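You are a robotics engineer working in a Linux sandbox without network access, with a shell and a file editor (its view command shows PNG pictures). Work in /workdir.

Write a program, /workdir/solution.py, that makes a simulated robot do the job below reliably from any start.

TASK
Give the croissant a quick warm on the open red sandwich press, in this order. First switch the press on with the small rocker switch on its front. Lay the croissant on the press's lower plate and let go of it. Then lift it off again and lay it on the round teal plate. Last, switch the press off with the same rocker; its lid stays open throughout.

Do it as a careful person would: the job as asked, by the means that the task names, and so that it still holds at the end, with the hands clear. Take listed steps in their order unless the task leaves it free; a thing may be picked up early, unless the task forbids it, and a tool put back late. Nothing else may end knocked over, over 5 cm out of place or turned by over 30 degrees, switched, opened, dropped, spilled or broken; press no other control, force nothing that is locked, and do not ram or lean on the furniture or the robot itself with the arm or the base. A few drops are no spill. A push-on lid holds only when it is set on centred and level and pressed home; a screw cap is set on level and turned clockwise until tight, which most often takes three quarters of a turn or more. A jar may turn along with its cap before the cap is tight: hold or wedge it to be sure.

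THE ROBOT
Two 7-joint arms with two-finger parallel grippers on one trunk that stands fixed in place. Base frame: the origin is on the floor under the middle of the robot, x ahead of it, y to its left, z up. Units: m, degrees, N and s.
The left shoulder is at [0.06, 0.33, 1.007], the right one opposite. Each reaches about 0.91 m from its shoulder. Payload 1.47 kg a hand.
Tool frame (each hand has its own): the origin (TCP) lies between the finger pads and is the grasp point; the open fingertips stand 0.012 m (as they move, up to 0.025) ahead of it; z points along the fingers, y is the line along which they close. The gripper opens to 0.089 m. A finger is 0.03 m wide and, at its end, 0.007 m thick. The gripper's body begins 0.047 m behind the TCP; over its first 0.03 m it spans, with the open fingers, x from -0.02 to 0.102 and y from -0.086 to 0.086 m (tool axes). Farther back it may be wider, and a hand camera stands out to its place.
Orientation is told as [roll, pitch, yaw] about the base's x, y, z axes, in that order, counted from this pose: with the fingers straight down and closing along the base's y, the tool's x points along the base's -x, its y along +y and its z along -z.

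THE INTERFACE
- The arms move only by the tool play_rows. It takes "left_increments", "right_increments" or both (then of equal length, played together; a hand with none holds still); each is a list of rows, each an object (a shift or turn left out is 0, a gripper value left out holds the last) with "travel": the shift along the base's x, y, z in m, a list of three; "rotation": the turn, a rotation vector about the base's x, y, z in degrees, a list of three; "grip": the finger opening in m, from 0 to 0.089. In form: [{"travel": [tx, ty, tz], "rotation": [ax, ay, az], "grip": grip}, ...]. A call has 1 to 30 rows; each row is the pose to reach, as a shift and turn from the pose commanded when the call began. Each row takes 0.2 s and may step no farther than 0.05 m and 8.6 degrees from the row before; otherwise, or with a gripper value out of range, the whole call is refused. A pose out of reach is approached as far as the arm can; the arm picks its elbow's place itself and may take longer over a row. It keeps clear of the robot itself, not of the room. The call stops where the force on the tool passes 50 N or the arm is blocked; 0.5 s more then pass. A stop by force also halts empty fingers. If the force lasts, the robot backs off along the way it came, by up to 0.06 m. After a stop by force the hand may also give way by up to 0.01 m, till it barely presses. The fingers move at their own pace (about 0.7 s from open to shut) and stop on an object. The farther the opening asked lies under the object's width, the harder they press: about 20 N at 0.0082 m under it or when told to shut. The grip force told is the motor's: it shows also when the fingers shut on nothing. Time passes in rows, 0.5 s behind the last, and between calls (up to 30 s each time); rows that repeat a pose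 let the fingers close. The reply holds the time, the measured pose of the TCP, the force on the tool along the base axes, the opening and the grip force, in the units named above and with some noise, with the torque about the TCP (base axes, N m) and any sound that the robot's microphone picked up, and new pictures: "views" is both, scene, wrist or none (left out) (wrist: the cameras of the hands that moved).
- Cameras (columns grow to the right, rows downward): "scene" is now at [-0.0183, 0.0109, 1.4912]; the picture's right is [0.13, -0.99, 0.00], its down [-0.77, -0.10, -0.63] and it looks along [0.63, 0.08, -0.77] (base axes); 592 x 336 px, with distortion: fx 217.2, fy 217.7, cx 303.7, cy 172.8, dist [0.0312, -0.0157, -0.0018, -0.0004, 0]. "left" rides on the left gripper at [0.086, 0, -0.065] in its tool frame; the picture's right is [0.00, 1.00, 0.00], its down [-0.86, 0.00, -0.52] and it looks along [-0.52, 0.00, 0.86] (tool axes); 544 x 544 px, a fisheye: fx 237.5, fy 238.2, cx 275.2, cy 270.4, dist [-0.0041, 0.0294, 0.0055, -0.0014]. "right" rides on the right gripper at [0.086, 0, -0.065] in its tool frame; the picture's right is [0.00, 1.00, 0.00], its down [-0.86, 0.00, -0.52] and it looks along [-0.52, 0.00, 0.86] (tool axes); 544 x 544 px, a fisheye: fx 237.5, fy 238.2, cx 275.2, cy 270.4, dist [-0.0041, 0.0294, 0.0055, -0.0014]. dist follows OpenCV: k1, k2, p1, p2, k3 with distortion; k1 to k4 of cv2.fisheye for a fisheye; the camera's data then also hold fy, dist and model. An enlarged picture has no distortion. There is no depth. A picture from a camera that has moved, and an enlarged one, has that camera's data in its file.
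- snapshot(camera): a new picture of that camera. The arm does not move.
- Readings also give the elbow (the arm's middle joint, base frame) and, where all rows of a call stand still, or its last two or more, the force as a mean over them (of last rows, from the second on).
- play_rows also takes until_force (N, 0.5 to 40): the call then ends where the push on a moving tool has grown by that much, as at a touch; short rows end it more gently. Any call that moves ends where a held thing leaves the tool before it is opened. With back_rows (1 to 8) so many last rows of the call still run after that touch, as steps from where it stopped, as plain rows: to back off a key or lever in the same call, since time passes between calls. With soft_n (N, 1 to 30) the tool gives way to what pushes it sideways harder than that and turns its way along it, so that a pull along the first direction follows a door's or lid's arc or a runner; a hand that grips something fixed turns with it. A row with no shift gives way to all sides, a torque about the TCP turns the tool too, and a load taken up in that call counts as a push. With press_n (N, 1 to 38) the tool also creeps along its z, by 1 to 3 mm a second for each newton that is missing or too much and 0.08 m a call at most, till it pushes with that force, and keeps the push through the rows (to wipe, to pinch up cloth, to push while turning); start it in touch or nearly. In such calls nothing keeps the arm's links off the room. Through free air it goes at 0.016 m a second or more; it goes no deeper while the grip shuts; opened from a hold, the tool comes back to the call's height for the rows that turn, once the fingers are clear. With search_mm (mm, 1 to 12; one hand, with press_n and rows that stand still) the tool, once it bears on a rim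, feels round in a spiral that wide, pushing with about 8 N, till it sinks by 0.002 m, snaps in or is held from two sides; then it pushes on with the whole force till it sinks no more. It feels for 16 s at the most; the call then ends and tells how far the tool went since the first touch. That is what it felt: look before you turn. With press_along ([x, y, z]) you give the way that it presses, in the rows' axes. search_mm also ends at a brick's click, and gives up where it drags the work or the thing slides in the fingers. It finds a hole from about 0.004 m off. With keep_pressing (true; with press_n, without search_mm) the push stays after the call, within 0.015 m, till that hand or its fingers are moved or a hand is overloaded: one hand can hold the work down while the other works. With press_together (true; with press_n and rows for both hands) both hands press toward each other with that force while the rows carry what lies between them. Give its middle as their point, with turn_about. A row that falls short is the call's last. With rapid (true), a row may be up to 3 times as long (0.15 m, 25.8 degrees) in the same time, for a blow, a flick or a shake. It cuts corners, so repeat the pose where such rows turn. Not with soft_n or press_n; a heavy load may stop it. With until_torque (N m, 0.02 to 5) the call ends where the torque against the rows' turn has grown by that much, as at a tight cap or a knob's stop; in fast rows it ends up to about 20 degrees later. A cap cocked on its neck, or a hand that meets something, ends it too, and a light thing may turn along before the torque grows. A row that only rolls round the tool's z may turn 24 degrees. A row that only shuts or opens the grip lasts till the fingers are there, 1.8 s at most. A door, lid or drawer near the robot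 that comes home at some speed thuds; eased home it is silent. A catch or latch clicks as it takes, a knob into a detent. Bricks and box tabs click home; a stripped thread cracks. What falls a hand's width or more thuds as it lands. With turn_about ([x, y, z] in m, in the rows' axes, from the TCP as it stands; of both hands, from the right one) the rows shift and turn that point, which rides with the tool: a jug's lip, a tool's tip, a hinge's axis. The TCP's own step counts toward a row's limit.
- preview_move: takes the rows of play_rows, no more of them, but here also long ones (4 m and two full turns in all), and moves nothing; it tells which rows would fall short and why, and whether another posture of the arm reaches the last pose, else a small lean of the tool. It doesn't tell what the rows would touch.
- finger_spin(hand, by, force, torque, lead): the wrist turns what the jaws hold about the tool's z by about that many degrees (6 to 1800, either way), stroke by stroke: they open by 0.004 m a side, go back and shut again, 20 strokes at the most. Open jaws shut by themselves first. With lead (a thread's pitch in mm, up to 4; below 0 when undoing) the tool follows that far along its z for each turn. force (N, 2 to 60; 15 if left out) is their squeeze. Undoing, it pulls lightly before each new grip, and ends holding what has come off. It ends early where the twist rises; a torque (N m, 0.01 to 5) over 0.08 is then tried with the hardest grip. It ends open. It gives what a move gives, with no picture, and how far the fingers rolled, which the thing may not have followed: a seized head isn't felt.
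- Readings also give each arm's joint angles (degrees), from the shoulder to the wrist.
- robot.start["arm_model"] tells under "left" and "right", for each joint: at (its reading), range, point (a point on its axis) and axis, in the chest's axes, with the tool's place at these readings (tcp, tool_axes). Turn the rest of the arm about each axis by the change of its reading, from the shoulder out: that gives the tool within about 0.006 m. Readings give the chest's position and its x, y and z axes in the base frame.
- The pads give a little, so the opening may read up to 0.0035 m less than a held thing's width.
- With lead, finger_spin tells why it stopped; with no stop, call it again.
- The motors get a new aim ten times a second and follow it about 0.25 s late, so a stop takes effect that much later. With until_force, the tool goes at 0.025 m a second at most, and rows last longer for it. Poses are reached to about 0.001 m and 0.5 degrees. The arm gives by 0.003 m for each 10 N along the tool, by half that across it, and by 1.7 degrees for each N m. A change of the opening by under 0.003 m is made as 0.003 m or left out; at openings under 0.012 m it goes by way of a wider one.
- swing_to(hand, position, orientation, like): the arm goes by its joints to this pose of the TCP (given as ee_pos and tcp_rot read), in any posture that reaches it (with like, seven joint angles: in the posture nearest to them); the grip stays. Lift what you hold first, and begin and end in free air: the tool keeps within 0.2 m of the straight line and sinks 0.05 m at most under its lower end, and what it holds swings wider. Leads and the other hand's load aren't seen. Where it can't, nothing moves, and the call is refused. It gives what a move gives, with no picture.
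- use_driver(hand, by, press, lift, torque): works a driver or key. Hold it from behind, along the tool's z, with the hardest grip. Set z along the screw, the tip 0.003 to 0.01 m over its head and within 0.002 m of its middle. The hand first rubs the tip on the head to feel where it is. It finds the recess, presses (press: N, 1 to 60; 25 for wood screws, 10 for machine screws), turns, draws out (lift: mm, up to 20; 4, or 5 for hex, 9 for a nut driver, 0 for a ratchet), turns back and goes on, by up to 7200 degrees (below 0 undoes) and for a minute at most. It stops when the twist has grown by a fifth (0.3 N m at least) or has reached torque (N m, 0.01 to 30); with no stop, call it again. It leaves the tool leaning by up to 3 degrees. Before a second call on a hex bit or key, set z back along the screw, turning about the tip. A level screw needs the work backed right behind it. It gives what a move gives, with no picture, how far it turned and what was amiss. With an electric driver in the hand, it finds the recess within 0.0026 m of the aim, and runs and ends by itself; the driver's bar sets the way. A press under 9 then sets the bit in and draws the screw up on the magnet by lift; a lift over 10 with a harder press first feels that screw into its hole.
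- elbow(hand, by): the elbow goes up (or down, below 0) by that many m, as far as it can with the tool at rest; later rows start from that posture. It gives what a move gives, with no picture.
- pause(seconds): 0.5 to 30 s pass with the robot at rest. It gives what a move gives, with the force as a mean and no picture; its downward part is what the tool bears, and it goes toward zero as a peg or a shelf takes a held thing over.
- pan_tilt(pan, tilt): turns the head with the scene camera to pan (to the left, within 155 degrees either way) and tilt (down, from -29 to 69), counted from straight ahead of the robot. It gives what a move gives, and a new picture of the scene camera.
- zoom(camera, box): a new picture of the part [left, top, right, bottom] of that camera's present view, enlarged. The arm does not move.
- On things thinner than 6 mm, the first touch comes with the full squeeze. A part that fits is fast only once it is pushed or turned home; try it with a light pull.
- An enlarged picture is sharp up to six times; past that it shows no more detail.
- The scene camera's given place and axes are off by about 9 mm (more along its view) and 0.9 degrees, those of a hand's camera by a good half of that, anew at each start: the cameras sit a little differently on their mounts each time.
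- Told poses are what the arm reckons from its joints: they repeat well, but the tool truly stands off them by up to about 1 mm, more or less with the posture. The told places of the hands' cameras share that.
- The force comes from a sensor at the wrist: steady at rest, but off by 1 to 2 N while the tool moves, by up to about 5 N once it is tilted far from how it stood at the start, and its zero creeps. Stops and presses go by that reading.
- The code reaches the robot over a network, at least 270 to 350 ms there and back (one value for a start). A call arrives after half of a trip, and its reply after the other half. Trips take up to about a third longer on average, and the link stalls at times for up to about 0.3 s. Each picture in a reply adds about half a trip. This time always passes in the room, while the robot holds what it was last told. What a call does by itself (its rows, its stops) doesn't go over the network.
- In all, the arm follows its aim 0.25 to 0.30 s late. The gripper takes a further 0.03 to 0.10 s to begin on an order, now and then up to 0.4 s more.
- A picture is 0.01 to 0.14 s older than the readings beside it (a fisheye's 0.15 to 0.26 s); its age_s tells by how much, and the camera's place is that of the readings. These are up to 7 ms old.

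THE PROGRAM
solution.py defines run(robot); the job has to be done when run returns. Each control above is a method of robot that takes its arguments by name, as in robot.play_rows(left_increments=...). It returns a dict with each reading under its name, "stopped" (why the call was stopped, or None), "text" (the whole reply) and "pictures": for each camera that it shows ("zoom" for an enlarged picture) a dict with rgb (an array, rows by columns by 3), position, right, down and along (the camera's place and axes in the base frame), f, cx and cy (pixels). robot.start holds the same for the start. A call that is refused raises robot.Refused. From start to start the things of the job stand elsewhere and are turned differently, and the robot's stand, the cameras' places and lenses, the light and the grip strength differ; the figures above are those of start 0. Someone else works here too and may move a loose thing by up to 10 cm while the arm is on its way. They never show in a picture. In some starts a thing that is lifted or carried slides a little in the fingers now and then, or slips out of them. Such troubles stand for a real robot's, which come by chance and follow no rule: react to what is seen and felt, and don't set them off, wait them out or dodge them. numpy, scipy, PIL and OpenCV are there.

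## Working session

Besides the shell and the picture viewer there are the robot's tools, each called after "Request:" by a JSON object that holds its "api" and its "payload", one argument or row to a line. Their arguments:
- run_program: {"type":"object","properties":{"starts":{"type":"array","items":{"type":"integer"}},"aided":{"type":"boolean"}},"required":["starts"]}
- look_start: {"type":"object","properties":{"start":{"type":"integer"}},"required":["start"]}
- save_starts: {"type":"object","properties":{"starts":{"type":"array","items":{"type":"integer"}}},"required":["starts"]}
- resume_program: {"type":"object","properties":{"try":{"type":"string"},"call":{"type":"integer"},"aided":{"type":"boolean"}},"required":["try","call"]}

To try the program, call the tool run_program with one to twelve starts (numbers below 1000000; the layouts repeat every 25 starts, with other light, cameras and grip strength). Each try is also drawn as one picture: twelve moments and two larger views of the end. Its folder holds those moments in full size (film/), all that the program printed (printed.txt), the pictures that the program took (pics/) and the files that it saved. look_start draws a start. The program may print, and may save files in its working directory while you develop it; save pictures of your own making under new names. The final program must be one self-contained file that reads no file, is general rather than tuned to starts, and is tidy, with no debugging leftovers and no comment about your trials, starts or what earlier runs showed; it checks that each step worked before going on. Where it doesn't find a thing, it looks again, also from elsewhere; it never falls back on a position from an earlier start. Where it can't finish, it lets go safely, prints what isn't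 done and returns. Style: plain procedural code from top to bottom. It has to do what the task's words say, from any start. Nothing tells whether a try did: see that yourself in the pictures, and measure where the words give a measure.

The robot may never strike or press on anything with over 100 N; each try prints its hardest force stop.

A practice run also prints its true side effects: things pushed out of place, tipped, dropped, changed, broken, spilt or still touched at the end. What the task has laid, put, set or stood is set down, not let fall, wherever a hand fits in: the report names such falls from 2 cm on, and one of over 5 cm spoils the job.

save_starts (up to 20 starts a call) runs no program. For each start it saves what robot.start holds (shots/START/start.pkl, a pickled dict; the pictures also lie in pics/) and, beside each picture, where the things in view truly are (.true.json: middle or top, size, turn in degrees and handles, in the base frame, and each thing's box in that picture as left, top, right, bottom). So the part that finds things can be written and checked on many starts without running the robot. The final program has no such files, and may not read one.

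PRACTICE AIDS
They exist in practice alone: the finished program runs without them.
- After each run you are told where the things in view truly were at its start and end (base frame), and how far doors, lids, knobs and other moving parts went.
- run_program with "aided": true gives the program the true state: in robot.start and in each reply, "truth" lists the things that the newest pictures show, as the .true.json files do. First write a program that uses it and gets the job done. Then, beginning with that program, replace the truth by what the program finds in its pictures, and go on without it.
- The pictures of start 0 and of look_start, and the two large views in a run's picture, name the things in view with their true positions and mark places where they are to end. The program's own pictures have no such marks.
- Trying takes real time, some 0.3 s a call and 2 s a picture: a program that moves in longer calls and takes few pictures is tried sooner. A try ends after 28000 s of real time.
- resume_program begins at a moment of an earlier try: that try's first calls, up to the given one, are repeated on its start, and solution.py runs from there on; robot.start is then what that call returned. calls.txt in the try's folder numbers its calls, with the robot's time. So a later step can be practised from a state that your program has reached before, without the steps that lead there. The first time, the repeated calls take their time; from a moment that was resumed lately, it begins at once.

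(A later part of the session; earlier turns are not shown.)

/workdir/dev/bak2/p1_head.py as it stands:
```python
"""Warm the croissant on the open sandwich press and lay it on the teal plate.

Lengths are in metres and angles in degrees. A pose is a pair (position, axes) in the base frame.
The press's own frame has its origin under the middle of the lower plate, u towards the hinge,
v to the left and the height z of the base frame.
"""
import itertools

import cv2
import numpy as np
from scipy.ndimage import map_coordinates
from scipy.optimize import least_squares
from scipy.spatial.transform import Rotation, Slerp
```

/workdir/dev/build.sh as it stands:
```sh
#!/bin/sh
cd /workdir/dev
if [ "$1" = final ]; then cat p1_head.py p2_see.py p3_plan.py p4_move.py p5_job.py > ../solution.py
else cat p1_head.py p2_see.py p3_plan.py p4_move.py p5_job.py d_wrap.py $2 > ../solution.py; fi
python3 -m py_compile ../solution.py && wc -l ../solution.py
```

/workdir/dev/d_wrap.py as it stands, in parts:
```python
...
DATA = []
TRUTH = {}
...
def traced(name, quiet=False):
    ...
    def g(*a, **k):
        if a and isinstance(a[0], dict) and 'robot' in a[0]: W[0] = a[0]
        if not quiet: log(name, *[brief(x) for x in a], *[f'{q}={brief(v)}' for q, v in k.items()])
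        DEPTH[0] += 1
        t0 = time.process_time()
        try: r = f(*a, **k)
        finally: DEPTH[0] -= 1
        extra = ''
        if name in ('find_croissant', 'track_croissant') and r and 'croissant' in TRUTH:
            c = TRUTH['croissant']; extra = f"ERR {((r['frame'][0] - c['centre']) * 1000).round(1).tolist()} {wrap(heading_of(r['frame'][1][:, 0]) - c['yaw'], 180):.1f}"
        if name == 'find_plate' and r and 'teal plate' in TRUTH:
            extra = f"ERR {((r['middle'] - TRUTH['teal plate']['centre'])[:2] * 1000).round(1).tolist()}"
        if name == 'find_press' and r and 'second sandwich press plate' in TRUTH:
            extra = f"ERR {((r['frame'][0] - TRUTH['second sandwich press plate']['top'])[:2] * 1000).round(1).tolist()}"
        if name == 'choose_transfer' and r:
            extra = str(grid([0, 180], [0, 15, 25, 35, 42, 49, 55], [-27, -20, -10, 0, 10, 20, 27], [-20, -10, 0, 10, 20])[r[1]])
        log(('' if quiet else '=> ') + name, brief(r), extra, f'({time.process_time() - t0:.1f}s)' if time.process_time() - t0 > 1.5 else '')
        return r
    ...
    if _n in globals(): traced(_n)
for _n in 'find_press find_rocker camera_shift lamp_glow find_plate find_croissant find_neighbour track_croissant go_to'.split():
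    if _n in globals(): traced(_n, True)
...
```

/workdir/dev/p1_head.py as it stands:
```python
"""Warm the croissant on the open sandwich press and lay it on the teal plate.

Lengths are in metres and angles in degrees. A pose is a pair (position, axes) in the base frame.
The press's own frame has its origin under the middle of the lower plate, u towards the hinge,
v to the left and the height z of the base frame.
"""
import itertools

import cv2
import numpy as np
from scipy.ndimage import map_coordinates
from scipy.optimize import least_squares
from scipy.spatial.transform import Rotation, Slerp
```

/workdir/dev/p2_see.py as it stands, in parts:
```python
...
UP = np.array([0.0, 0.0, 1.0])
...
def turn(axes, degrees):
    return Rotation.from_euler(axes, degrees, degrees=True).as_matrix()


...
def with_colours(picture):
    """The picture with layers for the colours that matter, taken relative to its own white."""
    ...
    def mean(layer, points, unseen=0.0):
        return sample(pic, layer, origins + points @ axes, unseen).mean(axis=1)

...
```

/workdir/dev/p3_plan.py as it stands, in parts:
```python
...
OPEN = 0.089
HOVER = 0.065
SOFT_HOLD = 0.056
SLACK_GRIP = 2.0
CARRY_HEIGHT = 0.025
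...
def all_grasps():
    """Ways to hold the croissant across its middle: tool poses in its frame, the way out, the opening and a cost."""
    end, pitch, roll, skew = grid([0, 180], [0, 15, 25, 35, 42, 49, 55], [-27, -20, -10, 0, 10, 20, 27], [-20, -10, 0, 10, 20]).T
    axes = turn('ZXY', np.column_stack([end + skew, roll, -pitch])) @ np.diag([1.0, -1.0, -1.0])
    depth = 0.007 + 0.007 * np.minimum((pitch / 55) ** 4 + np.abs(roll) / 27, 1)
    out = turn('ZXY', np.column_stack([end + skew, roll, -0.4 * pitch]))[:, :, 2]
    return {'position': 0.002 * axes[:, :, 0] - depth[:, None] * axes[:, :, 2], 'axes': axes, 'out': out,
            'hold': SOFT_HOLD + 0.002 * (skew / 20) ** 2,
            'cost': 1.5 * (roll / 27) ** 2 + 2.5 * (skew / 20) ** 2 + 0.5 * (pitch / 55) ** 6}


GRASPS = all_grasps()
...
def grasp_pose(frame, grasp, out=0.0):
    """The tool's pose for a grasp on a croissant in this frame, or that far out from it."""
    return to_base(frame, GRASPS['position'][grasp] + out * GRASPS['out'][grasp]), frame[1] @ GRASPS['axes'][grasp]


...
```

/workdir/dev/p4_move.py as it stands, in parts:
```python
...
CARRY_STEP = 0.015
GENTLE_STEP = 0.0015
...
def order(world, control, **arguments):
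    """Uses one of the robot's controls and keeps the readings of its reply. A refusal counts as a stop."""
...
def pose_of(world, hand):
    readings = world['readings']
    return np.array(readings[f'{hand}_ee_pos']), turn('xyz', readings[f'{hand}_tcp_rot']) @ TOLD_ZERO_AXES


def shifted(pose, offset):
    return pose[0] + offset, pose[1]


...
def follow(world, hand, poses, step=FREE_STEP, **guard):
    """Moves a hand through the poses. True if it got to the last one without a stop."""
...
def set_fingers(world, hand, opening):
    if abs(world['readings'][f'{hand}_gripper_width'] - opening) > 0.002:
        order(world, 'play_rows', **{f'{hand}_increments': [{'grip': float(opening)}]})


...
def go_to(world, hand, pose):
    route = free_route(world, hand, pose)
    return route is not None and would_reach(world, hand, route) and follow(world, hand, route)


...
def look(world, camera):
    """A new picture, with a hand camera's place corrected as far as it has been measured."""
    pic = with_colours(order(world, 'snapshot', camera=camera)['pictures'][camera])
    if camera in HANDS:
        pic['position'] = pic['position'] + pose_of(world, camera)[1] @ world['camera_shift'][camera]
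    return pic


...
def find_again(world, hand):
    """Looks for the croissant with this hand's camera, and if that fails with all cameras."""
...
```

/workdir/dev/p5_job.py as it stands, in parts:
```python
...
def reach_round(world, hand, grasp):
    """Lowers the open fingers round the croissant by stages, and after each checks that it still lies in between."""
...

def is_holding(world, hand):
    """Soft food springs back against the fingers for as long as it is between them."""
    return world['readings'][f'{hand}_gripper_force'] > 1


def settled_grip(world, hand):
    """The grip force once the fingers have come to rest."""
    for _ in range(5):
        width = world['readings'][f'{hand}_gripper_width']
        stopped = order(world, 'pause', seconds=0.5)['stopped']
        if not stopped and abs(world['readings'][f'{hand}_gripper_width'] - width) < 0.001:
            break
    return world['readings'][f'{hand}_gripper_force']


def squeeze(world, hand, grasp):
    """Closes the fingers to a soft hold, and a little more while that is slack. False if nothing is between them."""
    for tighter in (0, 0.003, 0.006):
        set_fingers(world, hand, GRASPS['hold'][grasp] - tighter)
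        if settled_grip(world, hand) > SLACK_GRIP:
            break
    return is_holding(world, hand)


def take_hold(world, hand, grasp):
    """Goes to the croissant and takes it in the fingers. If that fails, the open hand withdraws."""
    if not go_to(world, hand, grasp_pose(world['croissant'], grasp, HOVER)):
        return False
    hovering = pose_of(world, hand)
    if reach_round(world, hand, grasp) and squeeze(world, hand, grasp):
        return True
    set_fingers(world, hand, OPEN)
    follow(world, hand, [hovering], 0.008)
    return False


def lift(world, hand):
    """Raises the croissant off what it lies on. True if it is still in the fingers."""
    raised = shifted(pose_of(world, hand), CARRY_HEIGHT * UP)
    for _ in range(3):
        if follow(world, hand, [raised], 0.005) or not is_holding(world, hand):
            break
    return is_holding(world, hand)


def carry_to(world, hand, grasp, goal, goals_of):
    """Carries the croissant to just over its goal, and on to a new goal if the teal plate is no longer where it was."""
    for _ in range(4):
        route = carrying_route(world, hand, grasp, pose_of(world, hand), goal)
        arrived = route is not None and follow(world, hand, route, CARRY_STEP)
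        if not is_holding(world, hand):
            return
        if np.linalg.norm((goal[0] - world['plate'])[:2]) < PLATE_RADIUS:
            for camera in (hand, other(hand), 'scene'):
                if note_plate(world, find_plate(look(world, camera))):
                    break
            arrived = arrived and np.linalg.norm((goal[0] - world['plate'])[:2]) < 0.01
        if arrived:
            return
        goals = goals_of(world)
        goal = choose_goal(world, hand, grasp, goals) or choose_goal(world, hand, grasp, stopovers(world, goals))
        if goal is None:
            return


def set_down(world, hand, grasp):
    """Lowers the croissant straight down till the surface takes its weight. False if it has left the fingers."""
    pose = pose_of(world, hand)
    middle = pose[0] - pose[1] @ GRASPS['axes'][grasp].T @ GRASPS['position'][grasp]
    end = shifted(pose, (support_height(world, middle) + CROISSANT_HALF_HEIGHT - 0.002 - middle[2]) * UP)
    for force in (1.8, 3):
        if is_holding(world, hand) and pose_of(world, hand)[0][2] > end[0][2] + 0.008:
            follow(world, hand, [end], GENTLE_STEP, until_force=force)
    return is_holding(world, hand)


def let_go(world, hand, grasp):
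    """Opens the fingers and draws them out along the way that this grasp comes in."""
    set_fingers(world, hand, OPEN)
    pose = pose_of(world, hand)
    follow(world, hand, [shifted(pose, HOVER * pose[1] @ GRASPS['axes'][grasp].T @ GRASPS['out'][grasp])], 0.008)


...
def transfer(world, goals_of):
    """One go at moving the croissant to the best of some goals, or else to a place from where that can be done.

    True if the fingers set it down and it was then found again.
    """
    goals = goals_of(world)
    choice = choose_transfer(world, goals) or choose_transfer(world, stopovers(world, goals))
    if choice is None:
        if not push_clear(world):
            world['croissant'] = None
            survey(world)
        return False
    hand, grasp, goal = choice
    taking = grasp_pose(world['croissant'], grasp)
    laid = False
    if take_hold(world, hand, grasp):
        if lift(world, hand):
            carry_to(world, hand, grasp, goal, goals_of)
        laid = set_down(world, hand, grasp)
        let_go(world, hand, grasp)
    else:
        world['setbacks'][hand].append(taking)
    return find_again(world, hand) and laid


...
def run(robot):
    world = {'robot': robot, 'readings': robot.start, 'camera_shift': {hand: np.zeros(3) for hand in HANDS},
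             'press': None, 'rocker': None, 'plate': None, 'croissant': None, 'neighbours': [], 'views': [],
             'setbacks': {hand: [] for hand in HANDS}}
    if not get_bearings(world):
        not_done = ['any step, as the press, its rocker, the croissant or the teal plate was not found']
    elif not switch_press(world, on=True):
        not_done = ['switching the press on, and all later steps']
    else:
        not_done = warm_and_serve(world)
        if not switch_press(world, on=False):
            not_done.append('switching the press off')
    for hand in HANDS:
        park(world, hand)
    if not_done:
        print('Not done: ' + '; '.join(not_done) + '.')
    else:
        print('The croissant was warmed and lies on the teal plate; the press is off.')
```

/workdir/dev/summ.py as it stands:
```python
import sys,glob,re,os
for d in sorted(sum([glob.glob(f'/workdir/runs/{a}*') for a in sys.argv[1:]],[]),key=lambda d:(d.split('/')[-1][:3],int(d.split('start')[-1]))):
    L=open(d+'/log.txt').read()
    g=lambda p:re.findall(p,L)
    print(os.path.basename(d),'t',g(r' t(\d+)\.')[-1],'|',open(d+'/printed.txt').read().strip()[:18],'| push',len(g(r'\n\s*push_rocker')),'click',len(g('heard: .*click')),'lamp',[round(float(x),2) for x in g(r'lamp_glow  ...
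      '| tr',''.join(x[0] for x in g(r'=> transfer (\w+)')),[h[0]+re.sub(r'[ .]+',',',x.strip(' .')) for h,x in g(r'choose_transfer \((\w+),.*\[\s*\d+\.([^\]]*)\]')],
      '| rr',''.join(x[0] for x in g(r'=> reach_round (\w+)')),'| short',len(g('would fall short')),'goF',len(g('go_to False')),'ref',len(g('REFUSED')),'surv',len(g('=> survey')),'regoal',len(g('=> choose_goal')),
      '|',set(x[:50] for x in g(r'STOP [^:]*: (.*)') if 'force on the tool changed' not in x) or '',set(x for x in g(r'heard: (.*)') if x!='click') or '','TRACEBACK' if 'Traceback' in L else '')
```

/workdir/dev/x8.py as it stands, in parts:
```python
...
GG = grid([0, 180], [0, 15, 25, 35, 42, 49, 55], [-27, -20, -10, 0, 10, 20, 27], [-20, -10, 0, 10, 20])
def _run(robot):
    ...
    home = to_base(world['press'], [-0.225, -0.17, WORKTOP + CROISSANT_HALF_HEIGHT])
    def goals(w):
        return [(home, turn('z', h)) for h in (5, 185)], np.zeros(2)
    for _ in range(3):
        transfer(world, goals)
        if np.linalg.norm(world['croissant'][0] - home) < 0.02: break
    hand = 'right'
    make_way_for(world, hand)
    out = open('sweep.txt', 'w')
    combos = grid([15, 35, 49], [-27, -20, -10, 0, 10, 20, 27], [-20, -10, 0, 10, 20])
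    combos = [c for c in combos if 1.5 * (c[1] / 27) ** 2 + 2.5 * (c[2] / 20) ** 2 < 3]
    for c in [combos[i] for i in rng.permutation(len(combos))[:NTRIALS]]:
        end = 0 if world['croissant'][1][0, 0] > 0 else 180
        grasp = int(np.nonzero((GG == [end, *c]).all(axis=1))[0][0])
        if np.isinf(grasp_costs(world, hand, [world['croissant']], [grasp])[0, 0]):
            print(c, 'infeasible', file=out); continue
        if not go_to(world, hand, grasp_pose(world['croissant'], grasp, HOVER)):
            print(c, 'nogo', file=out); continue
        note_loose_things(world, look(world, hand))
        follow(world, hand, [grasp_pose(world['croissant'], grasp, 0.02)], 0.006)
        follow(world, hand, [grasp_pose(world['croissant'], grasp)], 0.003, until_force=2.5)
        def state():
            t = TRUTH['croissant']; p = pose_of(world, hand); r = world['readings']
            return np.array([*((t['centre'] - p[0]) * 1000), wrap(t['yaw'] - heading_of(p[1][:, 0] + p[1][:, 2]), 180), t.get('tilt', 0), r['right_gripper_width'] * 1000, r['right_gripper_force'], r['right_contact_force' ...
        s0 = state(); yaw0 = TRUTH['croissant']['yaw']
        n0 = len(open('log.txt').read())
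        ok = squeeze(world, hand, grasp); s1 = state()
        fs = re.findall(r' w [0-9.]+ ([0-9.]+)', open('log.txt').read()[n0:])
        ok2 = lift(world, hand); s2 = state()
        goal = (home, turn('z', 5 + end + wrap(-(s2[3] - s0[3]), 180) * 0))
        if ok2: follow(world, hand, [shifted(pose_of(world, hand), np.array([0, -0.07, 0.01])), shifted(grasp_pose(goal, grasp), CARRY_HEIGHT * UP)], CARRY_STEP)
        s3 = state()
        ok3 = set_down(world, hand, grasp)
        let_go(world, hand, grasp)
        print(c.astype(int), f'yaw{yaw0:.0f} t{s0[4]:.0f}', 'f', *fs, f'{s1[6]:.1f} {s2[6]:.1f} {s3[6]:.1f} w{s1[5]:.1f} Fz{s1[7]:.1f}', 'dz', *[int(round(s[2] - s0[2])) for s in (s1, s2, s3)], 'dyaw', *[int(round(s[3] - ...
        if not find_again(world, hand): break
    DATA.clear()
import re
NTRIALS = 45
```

```bash
cd /workdir/dev && grep -n "reach_round True" ../runs/025_start201/log.txt; grep -B3 -A2 "reach_round True" ../runs/025_start201/log.txt | cut -c1-120 | tail -6; cat > x7.py <<'EOF'
def run(robot):
    world = {'robot': robot, 'readings': robot.start}
    def show(tag, r):
        print(tag, r['right_contact_force'], r['right_gripper_width'], r['right_gripper_force'], r['stopped'])
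    for g in (0.056, 0.052, 0.048, 0.044):
        r = order(world, 'play_rows', right_increments=[{'grip': g}]); show(g, r)
        r = order(world, 'pause', seconds=1); show('  p', r)
    r = order(world, 'play_rows', right_increments=[{'grip': 0.089}]); show('open', r)
    r = order(world, 'play_rows', right_increments=[{'travel': [-0.01 * k, 0, 0.02 * k]} for k in (1, 2, 3)]); show('up', r)
EOF
cat p1_head.py p2_see.py p3_plan.py p4_move.py x7.py > ../solution.py
```

```text
97:    => reach_round True  
142:    => reach_round True  
      #57 t116.3 play_rows right n14 <[0.7905, -0.0884, 0.9942] [60, -49, 180]> F [-0.7, -0.3, -0.1] w 0.0884 0.0 J [-25
      #58 picture right
      track_croissant {frame:<[0.7944, -0.0806, 0.9856] [-119, 0, 0]> fit:0.9028 cost:0.2564} ERR [2.4, 1.4, 0.6] 0.6 
    => reach_round True  
    squeeze  right 437
      #59 t118.5 play_rows right n1 <[0.7905, -0.0884, 0.9955] [60, -49, 180]> F [-1.1, -0.4, 1.9] w 0.0571 3.6 J [-25, 
```

Request:
{"api": "resume_program", "payload": {
  "try": "025_start213",
  "call": 71,
  "aided": true
}}

```text
start 213: the program ran to its end; ended at 145 s after 10 calls; force stops 0; side effects: treat croissant broken; picture: runs/028_start213/film.png
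truly, at the start (base frame, m): sandwich press switch middle [0.699, -0.11, 0.928], turned to -7.0 degrees (shut -7.0, open 7.0); croissant middle [0.845, -0.322, 0.927], turned -82.0 degrees; second sandwich press plate top [0.819, 0.0, 0.958], turned -90.0 degrees; teal plate middle [0.593, 0.28, 0.908], turned 101.0 degrees
truly, at the end (base frame, m): sandwich press switch middle [0.699, -0.11, 0.927], turned to 7.0 degrees (shut -7.0, open 7.0); croissant middle [0.858, -0.326, 0.929], turned -70.0 degrees; second sandwich press plate top [0.819, 0.0, 0.958], turned -90.0 degrees; teal plate middle [0.593, 0.28, 0.908], turned 101.0 degrees; sandwich press plug middle [1.087, -0.2, 1.06], turned -90.0 degrees; sandwich press cord middle [1.04, -0.135, 0.928]; sandwich press middle [0.836, 0.0, 0.934], turned -90.0 degrees; mini oven door middle [0.697, -0.611, 1.043], turned to -0.0 degrees (shut 0.0, open 88.0); sandwich press plate middle [0.999, 0.0, 1.106], turned to 100.0 degrees (shut 0.0, open 100.0); toaster browning dial middle [0.671, 0.47, 0.938], turned to 100.0 degrees (shut 0.0, open 250.0)
truly, parts that move: sandwich press switch turns from -7 (shut) to 7 (open) degrees: -7 at the start, -7 to 7 on the way, 7 at the end; mini oven door turns from 0 (shut) to 88 (open) degrees: -0 at the start, -0 to -0 on the way, -0 at the end; sandwich press plate turns from 0 (shut) to 100 (open) degrees: 100 at the start, 100 to 100 on the way, 100 at the end; toaster browning dial turns from 0 (shut) to 250 (open) degrees: 100 at the start, 100 to 100 on the way, 100 at the end; utensil drawer slides from 0 (shut) to 420 (open) mm: 0 at the start, 0 to 0 on the way, 0 at the end
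0.056 [-0.7, -0.6, 2.2] 0.0568 2.8 None
  p [-0.5, -0.9, 2.5] 0.0571 3.4 None
0.052 [-0.6, 0.1, 2.6] 0.0539 5.4 None
  p [-0.6, -0.1, 2.7] 0.0539 6.2 None
0.048 [-1.2, 0.5, 2.6] 0.0505 6.9 None
  p [-0.6, 0.6, 2.4] 0.0499 6.1 None
0.044 [0.4, 0.2, 3.0] 0.0467 8.9 None
  p [0.4, 0.2, 3.2] 0.0467 8.7 None
open [0.3, -0.3, 0.1] 0.0887 0.1 None
up [-0.2, -0.6, 0.1] 0.0887 0.1 None
```

```bash
cd /workdir/dev && mkdir -p bak3 && cp p*.py bak3/ && python3 - <<'EOF'
import re
s=open('p5_job.py').read()
a=s.index('def is_holding'); b=s.index('def settled_grip')
s=s[:a]+s[b:]
a=s.index('def squeeze'); b=s.index('def carry_to')
s=s[:a]+'''def squeeze(world, hand, opening):
    """Closes the fingers to this opening, and further while their hold is slack. False if nothing is between them."""
    for narrower in np.arange(opening, TIGHTEST_HOLD, -0.003):
        set_fingers(world, hand, narrower)
        if settled_grip(world, hand) > SLACK_GRIP:
            return True
    return False


def keeps_hold(world, hand):
    """Whether the croissant is still in the fingers. A slack hold is firmed up if the camera shows it unmoved."""
    if world['readings'][f'{hand}_gripper_force'] > SLACK_GRIP:
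        return True
    unmoved = look(world, hand)['crust'][world['held'] > 0].mean() > 0.8
    return unmoved and squeeze(world, hand, world['readings'][f'{hand}_gripper_width'] - 0.0005)


def take_hold(world, hand, grasp):
    """Goes to the croissant and takes it in the fingers. If that fails, the open hand withdraws."""
    if not go_to(world, hand, grasp_pose(world['croissant'], grasp, HOVER)):
        return False
    hovering = pose_of(world, hand)
    if reach_round(world, hand, grasp) and squeeze(world, hand, GRASPS['hold'][grasp]):
        world['held'] = look(world, hand)['crust']
        return True
    set_fingers(world, hand, OPEN)
    follow(world, hand, [hovering], 0.008)
    return False


def lift(world, hand):
    """Raises the croissant off what it lies on. True if it is still in the fingers."""
    raised = shifted(pose_of(world, hand), CARRY_HEIGHT * UP)
    for _ in range(3):
        arrived = follow(world, hand, [raised], 0.005)
        if not keeps_hold(world, hand):
            return False
        if arrived:
            break
    return True


'''+s[b:]
s=s.replace('''        if not is_holding(world, hand):
            return
''','''        if not keeps_hold(world, hand):
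            return
''')
s=s.replace('''        if is_holding(world, hand) and pose_of(world, hand)[0][2] > end[0][2] + 0.008:
            follow(world, hand, [end], GENTLE_STEP, until_force=force)
    return is_holding(world, hand)''','''        if keeps_hold(world, hand) and pose_of(world, hand)[0][2] > end[0][2] + 0.008:
            follow(world, hand, [end], GENTLE_STEP, until_force=force)
    return keeps_hold(world, hand)''')
open('p5_job.py','w').write(s)
s=open('p3_plan.py').read()
s=s.replace('SLACK_GRIP = 2.0','TIGHTEST_HOLD = 0.043\nSLACK_GRIP = 2.0')
open('p3_plan.py','w').write(s)
s=open('x8.py').read()
s=s.replace("ok = squeeze(world, hand, grasp); s1 = state()","ok = squeeze(world, hand, GRASPS['hold'][grasp]); s1 = state(); world['held'] = look(world, hand)['crust']; ov = lambda: '%.2f' % look(world, hand)['crust'][world['held'] > 0].mean()")
s=s.replace("ok2 = lift(world, hand); s2 = state()","ok2 = lift(world, hand); s2 = state(); o2 = ov()")
s=s.replace("        s3 = state()\n","        s3 = state(); o3 = ov()\n")
s=s.replace("ok3 = set_down(world, hand, grasp)","ok3 = set_down(world, hand, grasp); s4 = state()")
s=s.replace("f't{s3[4]:.0f}', 'OK'","f't{s3[4]:.0f}', 'ov', o2, o3, f'end {s4[5]:.0f} {s4[6]:.1f}', 'OK'")
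s=s.replace("    out = open('sweep.txt', 'w')\n","""    out = open('sweep.txt', 'w')
    def tip_over():
        end = 0 if world['croissant'][1][0, 0] > 0 else 180
        g1, g2 = (int(np.nonzero((GG == [end, 25, r, 0]).all(axis=1))[0][0]) for r in rng.permutation([-27, 27]))
        if take_hold(world, hand, g1) and lift(world, hand):
            goal = (home + 0.005 * UP, turn('z', 5 + end))
            follow(world, hand, [shifted(grasp_pose(goal, g2), CARRY_HEIGHT * UP)], CARRY_STEP)
            follow(world, hand, [grasp_pose(goal, g2)], GENTLE_STEP, until_force=2)
        let_go(world, hand, g2)
        find_again(world, hand)
""")
s=s.replace("        end = 0 if world['croissant'][1][0, 0] > 0 else 180\n        grasp =","        if SIDE and not 60 < TRUTH['croissant'].get('tilt', 0) < 120: tip_over()\n        end = 0 if world['croissant'][1][0, 0] > 0 else 180\n        grasp =")
s=s.replace("NTRIALS = 45","NTRIALS = 36\nSIDE = True")
open('x8.py','w').write(s)
EOF
grep -n "is_holding" p*.py; ./build.sh dev x8.py
```

```text
1272 ../solution.py
```

Request:
{"api": "run_program", "payload": {
  "starts": [1,2],
  "aided": true
}}

```text
start 1: the program ran to its end; ended at 1601 s after 937 calls; force stops 0; side effects: treat croissant broken; picture: runs/029_start1/film.png
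truly, at the start (base frame, m): sandwich press switch middle [0.699, -0.16, 0.928], turned to -7.0 degrees (shut -7.0, open 7.0); croissant middle [0.795, -0.418, 0.927], turned 19.0 degrees; second sandwich press plate top [0.819, -0.05, 0.958], turned -90.0 degrees; teal plate middle [0.708, 0.237, 0.908], turned 10.0 degrees
truly, at the end (base frame, m): sandwich press switch middle [0.699, -0.16, 0.928], turned to -7.0 degrees (shut -7.0, open 7.0); croissant middle [0.58, -0.22, 0.93], turned 5.0 degrees; second sandwich press plate top [0.819, -0.05, 0.958], turned -90.0 degrees; teal plate middle [0.708, 0.237, 0.908], turned 10.0 degrees; sandwich press middle [0.836, -0.05, 0.934], turned -90.0 degrees; toaster browning dial middle [0.671, 0.42, 0.938], turned to 100.0 degrees (shut 0.0, open 250.0); toaster cancel button middle [0.675, 0.48, 0.938], slid to -0.0 (shut 0.0, open 0.002); toaster lever middle [0.781, 0.45, 1.026], slid to -0.0 (shut 0.0, open 0.076)
truly, parts that move: sandwich press switch turns from -7 (shut) to 7 (open) degrees: -7 at the start, -7 to -7 on the way, -7 at the end; toaster browning dial turns from 0 (shut) to 250 (open) degrees: 100 at the start, 100 to 100 on the way, 100 at the end; toaster lever slides from 0 (shut) to 76 (open) mm: -0 at the start, -0 to -0 on the way, -0 at the end; mini oven door turns from 0 (shut) to 88 (open) degrees: -0 at the start, -0 to -0 on the way, -0 at the end; sandwich press plate turns from 0 (shut) to 100 (open) degrees: 100 at the start, 100 to 100 on the way, 100 at the end; toaster cancel button slides from 0 (shut) to 2 (open) mm: -0 at the start, -0 to -0 on the way, -0 at the end; utensil drawer slides from 0 (shut) to 420 (open) mm: 0 at the start, 0 to 0 on the way, 0 at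 the end

start 2: the program ran to its end; ended at 1420 s after 840 calls; force stops 0; side effects: none; picture: runs/029_start2/film.png
truly, at the start (base frame, m): sandwich press switch middle [0.699, -0.16, 0.928], turned to -7.0 degrees (shut -7.0, open 7.0); croissant middle [0.595, -0.414, 0.927], turned 10.0 degrees; second sandwich press plate top [0.819, -0.05, 0.958], turned -90.0 degrees; teal plate middle [0.796, 0.243, 0.908], turned -99.0 degrees
truly, at the end (base frame, m): sandwich press switch middle [0.699, -0.16, 0.928], turned to -7.0 degrees (shut -7.0, open 7.0); croissant middle [0.593, -0.212, 0.931], turned 5.0 degrees; second sandwich press plate top [0.819, -0.05, 0.958], turned -90.0 degrees; teal plate middle [0.796, 0.243, 0.908], turned -99.0 degrees; sandwich press middle [0.836, -0.05, 0.934], turned -90.0 degrees; toaster browning dial middle [0.671, 0.42, 0.938], turned to 100.0 degrees (shut 0.0, open 250.0); toaster cancel button middle [0.675, 0.48, 0.938], slid to -0.0 (shut 0.0, open 0.002); toaster lever middle [0.781, 0.45, 1.026], slid to -0.0 (shut 0.0, open 0.076)
truly, parts that move: sandwich press switch turns from -7 (shut) to 7 (open) degrees: -7 at the start, -7 to -7 on the way, -7 at the end; toaster browning dial turns from 0 (shut) to 250 (open) degrees: 100 at the start, 100 to 100 on the way, 100 at the end; toaster cancel button slides from 0 (shut) to 2 (open) mm: -0 at the start, -0 to -0 on the way, -0 at the end; toaster lever slides from 0 (shut) to 76 (open) mm: -0 at the start, -0 to -0 on the way, -0 at the end; mini oven door turns from 0 (shut) to 88 (open) degrees: -0 at the start, -0 to -0 on the way, -0 at the end; sandwich press plate turns from 0 (shut) to 100 (open) degrees: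 100 at the start, 100 to 100 on the way, 100 at the end; utensil drawer slides from 0 (shut) to 420 (open) mm: 0 at the start, 0 to 0 on the way, 0 at the end
```

```bash
cd /workdir/runs && for s in 1 2; do echo "== $s"; sed -E 's/\[ */[/; s/ +/ /g; s/ yaw-?[0-9]+//; s/ Fz[-0-9.]+//; s/True/T/g; s/False/F/g' 029_start$s/sweep.txt | grep -v infeas | cut -c1-130; done; grep -nE " w 0\.0[0-9]+ ([6-9]|[1-9][0-9])\.|pause right [0-9.]+ ([6-9]|[1-9][0-9])\." 029_start1/log.txt | sed -E 's/ J \[[^]]*\]//; s/<[^>]*>//' | cut -c1-200
```

```text
== 1
[35 20 -10] t0 f 3.3 2.4 2.9 3.2 w57.3 dz 0 0 -1 dyaw -1 -1 t2 ov 0.99 0.99 end 57 2.7 OK
[49 10 -10] t31 f 7.9 2.7 2.9 2.7 w57.3 dz 0 0 0 dyaw -5 -4 t30 ov 0.98 0.97 end 57 2.7 OK
[15 10 10] t0 f 3.4 4.3 3.6 3.7 w57.3 dz -1 -1 0 dyaw 1 1 t1 ov 0.99 0.99 end 57 3.0 OK
[49 0 0] t0 f 4.6 4.3 3.2 3.2 w57.3 dz -2 -1 -2 dyaw 0 0 t0 ov 0.98 0.98 end 57 2.7 OK
[15 10 20] t0 f 4.3 3.0 3.2 2.9 w58.8 dz 1 0 1 dyaw 4 4 t2 ov 0.99 0.98 end 59 3.0 OK
[35 20 10] t0 f 2.8 2.9 2.9 2.8 w57.0 dz 0 -1 -1 dyaw 1 1 t3 ov 0.99 0.99 end 57 2.5 OK
[15 -20 -10] t31 f 4.7 2.8 3.1 2.9 w57.7 dz 0 0 0 dyaw -2 -2 t35 ov 0.98 0.97 end 57 3.6 OK
[15 -27 -10] t0 f 13.1 2.5 2.1 1.8 w57.7 dz 0 -1 -1 dyaw -2 -3 t4 ov 0.95 0.95 end 55 3.0 OK
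[15 -27 0] t0 f 2.4 3.1 2.6 2.1 w56.2 dz 0 -1 -1 dyaw 1 1 t2 ov 0.98 0.98 end 56 2.2 OK
[35 0 -20] t0 f 7.1 4.7 3.3 2.9 w58.8 dz 0 -2 -2 dyaw -4 -8 t4 ov 0.93 0.93 end 58 4.0 OK
[35 0 10] t31 f 4.2 4.3 3.5 3.5 w57.7 dz -1 -1 -1 dyaw 1 0 t30 ov 0.99 0.99 end 57 3.7 OK
[49 0 10] t73 f 0.7 2.1 8.0 9.0 6.2 3.6 3.2 w49.6 dz -1 -2 -1 dyaw 2 4 t73 ov 0.97 0.97 end 48 2.4 OK
[35 -10 -20] t73 f 0.4 3.4 3.2 2.5 3.9 4.2 w52.2 dz -1 -2 -2 dyaw -5 -5 t74 ov 0.93 0.92 end 50 3.9 OK
[35 -10 20] t73 f 0.6 2.1 2.8 2.5 2.1 1.5 w52.5 dz 0 -1 0 dyaw 2 2 t74 ov 0.98 0.98 end 52 2.1 OK
[35 -20 10] t73 f 0.3 0.9 1.9 2.8 2.4 2.6 2.7 w48.1 dz 0 -1 -1 dyaw 10 10 t79 ov 0.98 0.98 end 48 2.2 OK
[35 -20 0] t73 f 0.1 0.5 1.5 7.7 2.2 2.6 2.5 w47.7 dz 0 0 0 dyaw 0 0 t79 ov 0.98 0.97 end 48 2.2 OK
[49 0 -10] t73 f 0.6 2.4 2.8 2.7 2.1 1.9 w50.7 dz 0 0 0 dyaw -1 -1 t73 ov 0.98 0.98 end 51 2.4 OK
[49 -10 20] t73 f 1.8 0.6 2.7 2.4 2.1 1.9 w52.2 dz 0 0 0 dyaw 5 5 t74 ov 0.97 0.98 end 50 3.4 OK
[15 0 20] t73 f 0.2 2.4 2.7 2.5 2.4 2.4 w52.5 dz -1 0 -1 dyaw 1 2 t74 ov 0.99 0.98 end 52 2.1 OK
[35 -10 10] t73 f 0.2 2.1 2.1 2.6 0.6 w52.9 dz 0 -25 -33 dyaw 0 14 t64 ov 0.59 0.54 end 43 0.6 FAIL T T F
[15 0 10] t73 f 0.1 1.2 2.7 2.3 4.0 3.6 w50.3 dz -1 -1 -1 dyaw 1 0 t73 ov 0.94 0.91 end 48 3.9 OK
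[35 10 20] t73 f 0.4 1.0 1.8 1.3 3.3 3.4 3.7 4.0 w46.6 dz 0 1 1 dyaw 4 4 t78 ov 0.98 0.97 end 47 2.9 OK
[49 10 10] t73 f 0.0 19.6 2.2 7.2 4.3 3.9 4.2 3.5 w44.8 dz -1 0 0 dyaw 5 5 t78 ov 0.97 0.97 end 45 3.7 OK
[35 10 0] t73 f 0.1 0.4 0.8 2.2 2.9 3.2 2.6 2.9 w44.8 dz 0 0 0 dyaw -2 -2 t76 ov 0.98 0.98 end 45 2.5 OK
[49 0 -20] t73 f 0.0 2.1 2.1 2.2 2.3 2.2 w52.2 dz 0 0 0 dyaw -6 -6 t73 ov 0.98 0.98 end 52 2.3 OK
[15 -27 10] t73 f 1.4 10.6 1.4 2.8 2.1 2.7 2.6 w48.1 dz 0 1 1 dyaw 11 12 t86 ov 0.96 0.96 end 48 2.5 OK
[35 10 -20] t109 f 1.2 3.0 7.0 6.8 2.8 2.9 w54.4 dz 0 0 0 dyaw -3 -4 t108 ov 0.98 0.97 end 52 2.5 OK
[35 -20 -10] t109 f 0.1 0.0 1.3 2.1 3.2 3.5 3.7 3.1 w45.1 dz -1 -1 -1 dyaw -2 -2 t109 ov 0.98 0.98 end 45 2.9 OK
[15 20 -10] t109 f 0.3 1.5 2.9 2.7 2.6 2.5 w50.3 dz 1 0 0 dyaw -9 -10 t99 ov 0.97 0.94 end 50 2.2 OK
[15 10 -20] t109 f 0.9 2.5 12.5 3.0 3.1 2.4 w52.5 dz -1 -1 -1 dyaw -4 -5 t108 ov 0.98 0.97 end 52 3.0 OK
[49 -10 -20] t109 f 0.7 2.2 6.2 2.3 3.0 2.6 w52.9 dz 0 -24 -23 dyaw -6 -10 t98 ov 0.59 0.59 end 46 3.0 OK
[49 -10 10] t109 f 0.3 3.1 3.2 2.4 3.2 3.9 w50.7 dz -1 -11 -11 dyaw 5 7 t98 ov 0.77 0.77 end 46 2.5 OK
== 2
[15 27 -10] t0 f 2.9 3.4 3.2 3.7 w57.6 dz -1 0 0 dyaw -1 -1 t3 ov 0.95 0.93 end 58 3.1 OK
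[15 -27 10] t31 f 4.4 3.4 3.4 3.6 w58.3 dz -1 -1 -1 dyaw 2 1 t33 ov 0.97 0.97 end 58 3.1 OK
[49 20 10] t73 f 0.0 1.3 1.6 2.5 2.2 2.3 2.7 w48.1 dz -1 -1 -1 dyaw 9 9 t70 ov 0.93 0.94 end 48 2.4 OK
[35 20 0] t73 f 0.4 1.9 1.0 2.6 2.4 2.7 2.6 w47.5 dz -1 -1 0 dyaw -1 -1 t71 ov 0.94 0.92 end 48 3.3 OK
[35 -10 -20] t73 f 3.0 2.9 2.2 2.6 2.1 w55.3 dz -1 -1 -1 dyaw -6 -5 t73 ov 0.97 0.97 end 55 2.4 OK
[15 0 10] t73 f 1.1 2.6 2.4 2.2 2.2 w54.0 dz 0 -1 0 dyaw 1 1 t72 ov 0.96 0.94 end 54 2.1 OK
[15 -10 -10] t73 f 1.2 3.5 3.0 2.1 1.5 w54.0 dz 0 -15 -16 dyaw -1 -9 t70 ov 0.77 0.73 end 53 1.5 FAIL T T F
[49 -20 10] t73 f 1.1 2.4 2.1 2.4 2.2 w53.6 dz 0 0 0 dyaw 6 6 t80 ov 0.94 0.94 end 54 2.2 OK
[15 -10 20] t73 f 3.0 3.5 2.9 2.7 3.1 w55.6 dz -1 -1 -1 dyaw 1 2 t73 ov 0.96 0.95 end 56 2.5 OK
[35 -20 10] t73 f 0.9 1.5 3.1 2.5 8.7 1.0 w51.7 dz -1 -2 -27 dyaw 9 15 t108 ov 0.91 0.60 end 50 1.0 FAIL T T F
[15 -20 10] t107 f 0.6 1.3 1.4 2.9 3.2 3.4 0.4 w48.1 dz -1 -1 -31 dyaw 6 11 t167 ov 0.97 0.60 end 47 0.4 FAIL T T F
[15 -20 -10] t180 f 3.7 2.1 0.1 0.1 w57.2 dz 0 -26 -26 dyaw -4 -23 t180 ov 0.69 0.69 end 56 0.1 FAIL T F F
[35 0 -10] t107 f 2.0 4.4 2.6 2.6 2.8 w53.6 dz 0 0 0 dyaw -1 -1 t107 ov 0.95 0.95 end 54 2.1 OK
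[49 0 20] t107 f 2.3 3.0 2.8 0.5 0.5 w55.6 dz 1 -23 -23 dyaw 3 8 t97 ov 0.67 0.67 end 54 0.5 FAIL T F F
[49 10 -20] t107 f 1.7 3.2 2.8 2.3 2.3 w55.3 dz 0 0 1 dyaw -7 -6 t106 ov 0.95 0.96 end 55 2.2 OK
[49 -10 10] t107 f 1.8 1.1 1.9 2.3 2.8 2.3 w48.4 dz 1 -2 -7 dyaw 10 14 t100 ov 0.81 0.74 end 48 2.5 OK
[49 0 -20] t107 f 1.8 2.9 2.1 2.2 1.7 w55.3 dz 1 0 1 dyaw -5 -5 t107 ov 0.95 0.95 end 55 2.3 OK
[15 0 -20] t107 f 2.7 3.0 2.2 2.4 1.5 w55.6 dz -1 0 0 dyaw -1 -1 t107 ov 0.95 0.93 end 55 2.2 OK
[35 0 20] t107 f 2.3 2.6 2.4 3.7 3.0 w55.3 dz 1 0 0 dyaw 5 5 t107 ov 0.90 0.89 end 53 3.6 OK
[49 -20 -10] t107 f 0.0 0.7 1.6 2.3 3.0 3.0 2.8 w48.1 dz 0 0 0 dyaw -6 -6 t110 ov 0.96 0.95 end 48 2.8 OK
[15 -10 10] t107 f 0.6 1.5 1.0 2.0 2.5 2.2 2.2 w48.1 dz 1 1 1 dyaw 8 9 t101 ov 0.96 0.91 end 48 2.3 OK
[15 10 0] t107 f 1.5 2.1 3.6 3.1 3.3 3.3 w50.8 dz 0 0 0 dyaw -1 -1 t106 ov 0.95 0.93 end 51 3.5 OK
[49 0 10] t107 f 3.0 3.0 2.3 2.7 2.6 w54.0 dz 1 0 0 dyaw 1 1 t107 ov 0.94 0.94 end 54 2.4 OK
[35 10 -10] t107 f 1.2 2.6 2.4 2.1 1.8 w54.4 dz 0 1 1 dyaw -1 -1 t106 ov 0.95 0.95 end 52 4.1 OK
[15 -20 0] t107 f 0.4 0.6 1.6 2.2 2.6 2.7 2.4 w47.5 dz -1 -1 -2 dyaw 0 0 t109 ov 0.95 0.94 end 48 2.6 OK
[49 10 20] t107 f 2.6 3.9 2.5 2.4 0.4 w55.6 dz 0 1 -29 dyaw 1 19 t159 ov 0.93 0.68 end 54 0.4 FAIL T T F
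[49 -20 0] t107 f 0.1 0.6 1.4 1.8 2.8 6.1 2.1 w47.5 dz 0 -1 -2 dyaw 0 1 t110 ov 0.90 0.90 end 48 2.5 OK
[35 -20 -10] t107 f 0.4 1.0 1.0 2.4 2.6 2.4 3.5 w47.5 dz -1 -1 -1 dyaw -10 -10 t110 ov 0.97 0.96 end 48 2.4 OK
[15 0 -10] t107 f 2.1 3.0 3.2 2.4 2.1 w54.0 dz 0 0 0 dyaw 0 -1 t107 ov 0.95 0.91 end 54 2.4 OK
[49 -10 0] t107 f 1.1 0.4 1.9 2.5 2.8 3.5 w50.0 dz 1 -3 -3 dyaw -1 -1 t101 ov 0.84 0.84 end 47 3.3 OK
[15 10 20] t107 f 2.1 3.1 2.9 2.2 2.3 w55.3 dz 0 -1 0 dyaw 2 2 t108 ov 0.95 0.94 end 55 2.8 OK
[35 20 -10] t107 f 1.2 2.9 2.2 1.3 1.3 w54.0 dz 1 -9 -9 dyaw -4 -11 t102 ov 0.78 0.78 end 54 1.3 FAIL T F F
[35 -10 0] t107 f 0.9 1.4 2.7 2.3 2.5 2.4 2.7 w47.5 dz 2 2 1 dyaw 0 0 t101 ov 0.96 0.96 end 48 3.1 OK
182:  #83 t155.1 play_rows right n1  F [-1.1, 0.7, -0.4] w 0.0588 7.9 C[12, 2, -9] y-1 t30 foot0.889 STOP stopped in row 1 (right hand): the held thing left the tool; the commanded pose is now the mea
575:  #286 t530.4 play_rows right n1  F [-1.3, 0.1, -0.2] w 0.0514 13.1 C[4, -6, -13] y3 t5 foot0.896 STOP stopped in row 1 (right hand): the held thing left the tool; the commanded pose is now the me
713:  #355 t648.6 play_rows right n1  F [-2.1, 0.2, 2.7] w 0.0603 7.1 C[4, -1, -9] y3 t1 foot0.898 
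839:  #421 t765.4 play_rows right n1  F [-0.5, 0.9, 1.1] w 0.0507 19.3 C[7, 4, -10] y7 t31 foot0.888 STOP stopped in row 1 (right hand): the held thing left the tool; the commanded pose is now the mea
875:  #445 t808.1 play_rows right n1  F [-1.6, 0.6, 0.1] w 0.0533 8.0 C[8, -1, -5] y6 t73 foot0.891 STOP stopped in row 1 (right hand): the held thing left the tool; the commanded pose is now the meas
878:  #448 t813.1 play_rows right n1  F [-1.3, 0.5, -0.8] w 0.0496 9.0 C[9, -1, -5] y7 t73 foot0.891 STOP stopped in row 1 (right hand): the held thing left the tool; the commanded pose is now the mea
879:  #449 t814.5 pause right 0.0496 6.2 [-1.35, 0.62, -0.55] 
1036:  #542 t963.9 play_rows right n1  F [-0.9, 0.5, -1.1] w 0.0496 7.7 C[7, -3, -7] y15 t79 foot0.893 STOP stopped in row 1 (right hand): the held thing left the tool; the commanded pose is now the m
1194:    #635 t1111.7 play_rows right n1  F [-0.9, 0.5, -1.6] w 0.0448 14.2 C[5, -2, -9] y9 t72 foot0.912 STOP stopped in row 1 (right hand): the held thing left the tool; the commanded pose is now th
1200:    #641 t1120.6 pause right 0.0462 9.5 [-1.01, 0.21, -1.07] 
1310:  #708 t1226.8 play_rows right n1  F [-1.4, 0.5, 0.6] w 0.0511 19.6 C[7, 0, -7] y12 t74 foot0.891 
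1315:  #713 t1234.0 play_rows right n1  F [-1.7, 0.2, 0.9] w 0.0503 7.2 C[8, 0, -7] y14 t75 foot0.892 STOP stopped in row 1 (right hand): the held thing left the tool; the commanded pose is now the me
1426:  #780 t1345.1 play_rows right n1  F [-0.7, -0.2, -0.9] w 0.0529 10.6 C[3, -5, -9] y4 t77 foot0.892 
1468:  #806 t1388.5 play_rows right n1  F [-0.7, 0.3, -0.8] w 0.0536 7.0 C[6, 1, -6] y12 t107 foot0.891 STOP stopped in row 1 (right hand): the held thing left the tool; the commanded pose is now the 
1469:  #807 t1389.9 pause right 0.0544 6.8 [-0.99, 0.45, -0.65] 
1578:  #872 t1498.7 play_rows right n1  F [-1.2, -0.2, 0.7] w 0.057 12.5 C[2, 2, -6] y-9 t108 foot0.89 STOP stopped in row 1 (right hand): the held thing left the tool; the commanded pose is now the m
1613:  #893 t1534.8 play_rows right n1  F [-0.8, -0.1, -1.9] w 0.054 6.2 C[6, -2, -7] y-5 t108 foot0.89 STOP stopped in row 1 (right hand): the held thing left the tool; the commanded pose is now the 
```

```bash
cd /workdir/dev && cp bak3/p*.py . && python3 - <<'EOF'
s=open('p5_job.py').read()
a=s.index('def is_holding'); b=s.index('def settled_grip')
s=s[:a]+s[b:]
a=s.index('def squeeze'); b=s.index('def carry_to')
s=s[:a]+'''def squeeze(world, hand, grasp):
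    """Closes the fingers to a soft hold, and a little more while that is slack. False if nothing is between them."""
    for tighter in (0, 0.003, 0.006, 0.009):
        set_fingers(world, hand, GRASPS['hold'][grasp] - tighter)
        force = settled_grip(world, hand)
        if force > SLACK_GRIP:
            break
    return force > 1


def take_hold(world, hand, grasp):
    """Goes to the croissant and takes it in the fingers. If that fails, the open hand withdraws."""
    if not go_to(world, hand, grasp_pose(world['croissant'], grasp, HOVER)):
        return False
    hovering = pose_of(world, hand)
    if reach_round(world, hand, grasp) and squeeze(world, hand, grasp):
        world['held'] = look(world, hand)['crust'] > 0
        return True
    set_fingers(world, hand, OPEN)
    follow(world, hand, [hovering], 0.008)
    return False


def looks_held(world, hand):
    """Whether the croissant fills the hand camera's view much as it did when it was taken."""
    return look(world, hand)['crust'][world['held']].mean() > 0.75


def is_holding(world, hand):
    """Soft food springs back against the fingers while it is between them. Where it barely does, the camera decides."""
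    return world['readings'][f'{hand}_gripper_force'] > SLACK_GRIP or looks_held(world, hand)


def lift(world, hand):
    """Raises the croissant off what it lies on. True if it has come along with the fingers."""
    raised = shifted(pose_of(world, hand), CARRY_HEIGHT * UP)
    for _ in range(3):
        if follow(world, hand, [raised], 0.005) or not is_holding(world, hand):
            break
    return looks_held(world, hand)


'''+s[b:]
s=s.replace('''    laid = False
    if take_hold(world, hand, grasp):
        if lift(world, hand):
            carry_to(world, hand, grasp, goal, goals_of)
        laid = set_down(world, hand, grasp)
        let_go(world, hand, grasp)
    else:
        world['setbacks'][hand].append(taking)
''','''    lifted = laid = False
    if take_hold(world, hand, grasp):
        lifted = lift(world, hand)
        if lifted:
            carry_to(world, hand, grasp, goal, goals_of)
        laid = set_down(world, hand, grasp)
        let_go(world, hand, grasp)
    if not lifted:
        world['setbacks'][hand].append(taking)
''')
s=s.replace("""'neighbours': [], 'views': [],
             'setbacks'""","""'neighbours': [], 'views': [],
             'held': None, 'setbacks'""")
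open('p5_job.py','w').write(s)
s=open('p3_plan.py').read()
s=s.replace("2.5 * (skew / 20) ** 2 + 0.5 * (pitch / 55) ** 6}","2.5 * (skew / 20) ** 2 + np.abs(roll * skew) / 200 + 0.5 * (pitch / 55) ** 6}")
open('p3_plan.py','w').write(s)
EOF
python3 t_plan.py
```

```text
0 0.4 l g[42  0  0] -> [-5  0] h-20 | 0.2 l g[42  0  0] -> [-124  272] h-10 [np.float64(1.02), np.float64(1.016)] 0.4s 0.0s
1 4.3 r g[ 15 -27   0] -> [-25 -30] h60 | 0.6 r g[49  0  0] -> [-111  287] h40 [np.float64(1.025), np.float64(1.017)] 0.1s 0.0s
2 0.7 r g[42  0  0] -> [-25   0] h-10 | 0.4 l g[49  0  0] -> [-23 293] h20 [np.float64(1.02), np.float64(1.017)] 0.1s 0.0s
3 0.6 r g[42  0  0] -> [-5  0] h30 | 0.3 r g[49  0  0] -> [-143  299] h40 [np.float64(1.02), np.float64(1.017)] 0.3s 0.0s
4 0.9 r g[35 10  0] -> [-25   0] h-10 | 0.3 l g[49  0  0] -> [-42 294] h10 [np.float64(1.022), np.float64(1.017)] 0.1s 0.1s
5 1.6 l g[15 10  0] -> [-5  0] h0 | 0.3 l g[35  0  0] -> [-11 289] h60 [np.float64(1.022), np.float64(1.016)] 0.6s 0.0s
6 3.7 r g[  0 -27   0] -> [-40   0] h120 | 0.5 l g[49  0  0] -> [-35 292] h10 [np.float64(1.024), np.float64(1.017)] 0.1s 0.0s
7 0.6 r g[42  0  0] -> [-25   0] h-10 | 0.3 l g[49  0  0] -> [-69 280] h0 [np.float64(1.02), np.float64(1.017)] 0.2s 0.0s
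8 3.6 r g[ 49 -10 -10] -> [-5  0] h30 | 0.4 r g[49  0  0] -> [-117  289] h40 [np.float64(1.023), np.float64(1.017)] 0.2s 0.1s
9 0.4 r g[42  0  0] -> [-5  0] h10 | 0.2 r g[42  0  0] -> [-155  284] h40 [np.float64(1.02), np.float64(1.016)] 0.3s 0.0s
10 0.8 r g[42  0  0] -> [-25  30] h-10 | 0.4 l g[49  0  0] -> [-14 292] h20 [np.float64(1.02), np.float64(1.017)] 0.1s 0.0s
11 1.0 r g[35  0  0] -> [-25   0] h0 | 0.4 l g[49  0  0] -> [-69 280] h0 [np.float64(1.02), np.float64(1.017)] 0.2s 0.0s
12 1.1 r g[42  0  0] -> [-5  0] h30 | 0.4 r g[49  0  0] -> [-109  280] h40 [np.float64(1.02), np.float64(1.017)] 0.2s 0.0s
13 4.0 r g[25 20  0] -> [-25 -30] h-20 | 0.2 l g[42  0  0] -> [-226  280] h-10 [np.float64(1.023), np.float64(1.016)] 0.2s 0.0s
14 0.6 r g[42  0  0] -> [-25   0] h-10 | 0.3 l g[49  0  0] -> [-52 294] h10 [np.float64(1.02), np.float64(1.017)] 0.1s 0.0s
15 0.5 r g[42  0  0] -> [-25   0] h0 | 0.2 l g[42  0  0] -> [-112  283] h0 [np.float64(1.02), np.float64(1.016)] 0.2s 0.0s
16 0.5 l g[42  0  0] -> [-25  30] h-30 | 0.2 l g[42  0  0] -> [-142  297] h0 [np.float64(1.02), np.float64(1.016)] 0.3s 0.0s
17 2.4 r g[49 10  0] -> [-25  60] h-10 | 0.9 l g[55  0  0] -> [  9 284] h10 [np.float64(1.023), np.float64(1.018)] 0.0s 0.0s
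18 0.4 l g[42  0  0] -> [-5  0] h-20 | 0.2 l g[42  0  0] -> [-33 278] h10 [np.float64(1.02), np.float64(1.016)] 0.2s 0.0s
19 1.8 r g[55 10  0] -> [-25  30] h-10 | 0.6 l g[55  0  0] -> [-103  292] h0 [np.float64(1.022), np.float64(1.018)] 0.1s 0.0s
20 0.8 r g[42  0  0] -> [-25   0] h0 | 0.2 l g[42  0  0] -> [-85 289] h10 [np.float64(1.02), np.float64(1.016)] 0.2s 0.0s
21 1.0 r g[ 49 -10   0] -> [ -5 -30] h20 | 0.3 r g[49  0  0] -> [-191  280] h40 [np.float64(1.023), np.float64(1.017)] 0.1s 0.0s
22 0.5 l g[42  0  0] -> [-5 30] h-30 | 0.3 l g[42  0  0] -> [-30 294] h19 [np.float64(1.02), np.float64(1.016)] 0.2s 0.0s
23 3.6 r g[ 0 27  0] -> [-40 -30] h-50 | 0.3 l g[49  0  0] -> [-85 279] h-10 [np.float64(1.024), np.float64(1.017)] 0.2s 0.1s
24 0.9 r g[42  0  0] -> [-25   0] h10 | 0.2 r g[42  0  0] -> [-215  284] h30 [np.float64(1.02), np.float64(1.016)] 0.1s 0.0s
```

```bash
cd /workdir/dev && sed -i "s/'find_press find_rocker camera_shift/'looks_held find_press find_rocker camera_shift/" d_wrap.py && python3 - <<'EOF'
s=open('/workdir/dev/d_wrap.py').read()
s=s.replace("        if name == 'find_plate' and r","        if name == 'looks_held': extra = '%.2f' % with_colours(DATA[-1]['pic'])['crust'][a[0]['held']].mean()\n        if name == 'find_plate' and r")
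open('/workdir/dev/d_wrap.py','w').write(s)
s=open('/workdir/dev/summ.py').read()
s=s.replace("'| rr',","'held',*g(r'looks_held \\w+ (\\S+)'),'fmax',max([float(x) for x in g(r' w 0\\.0[4-6]\\d* ([0-9.]+)')]+[0]),'| rr',")
open('/workdir/dev/summ.py','w').write(s)
EOF
./build.sh dev
```

```text
1213 ../solution.py
```

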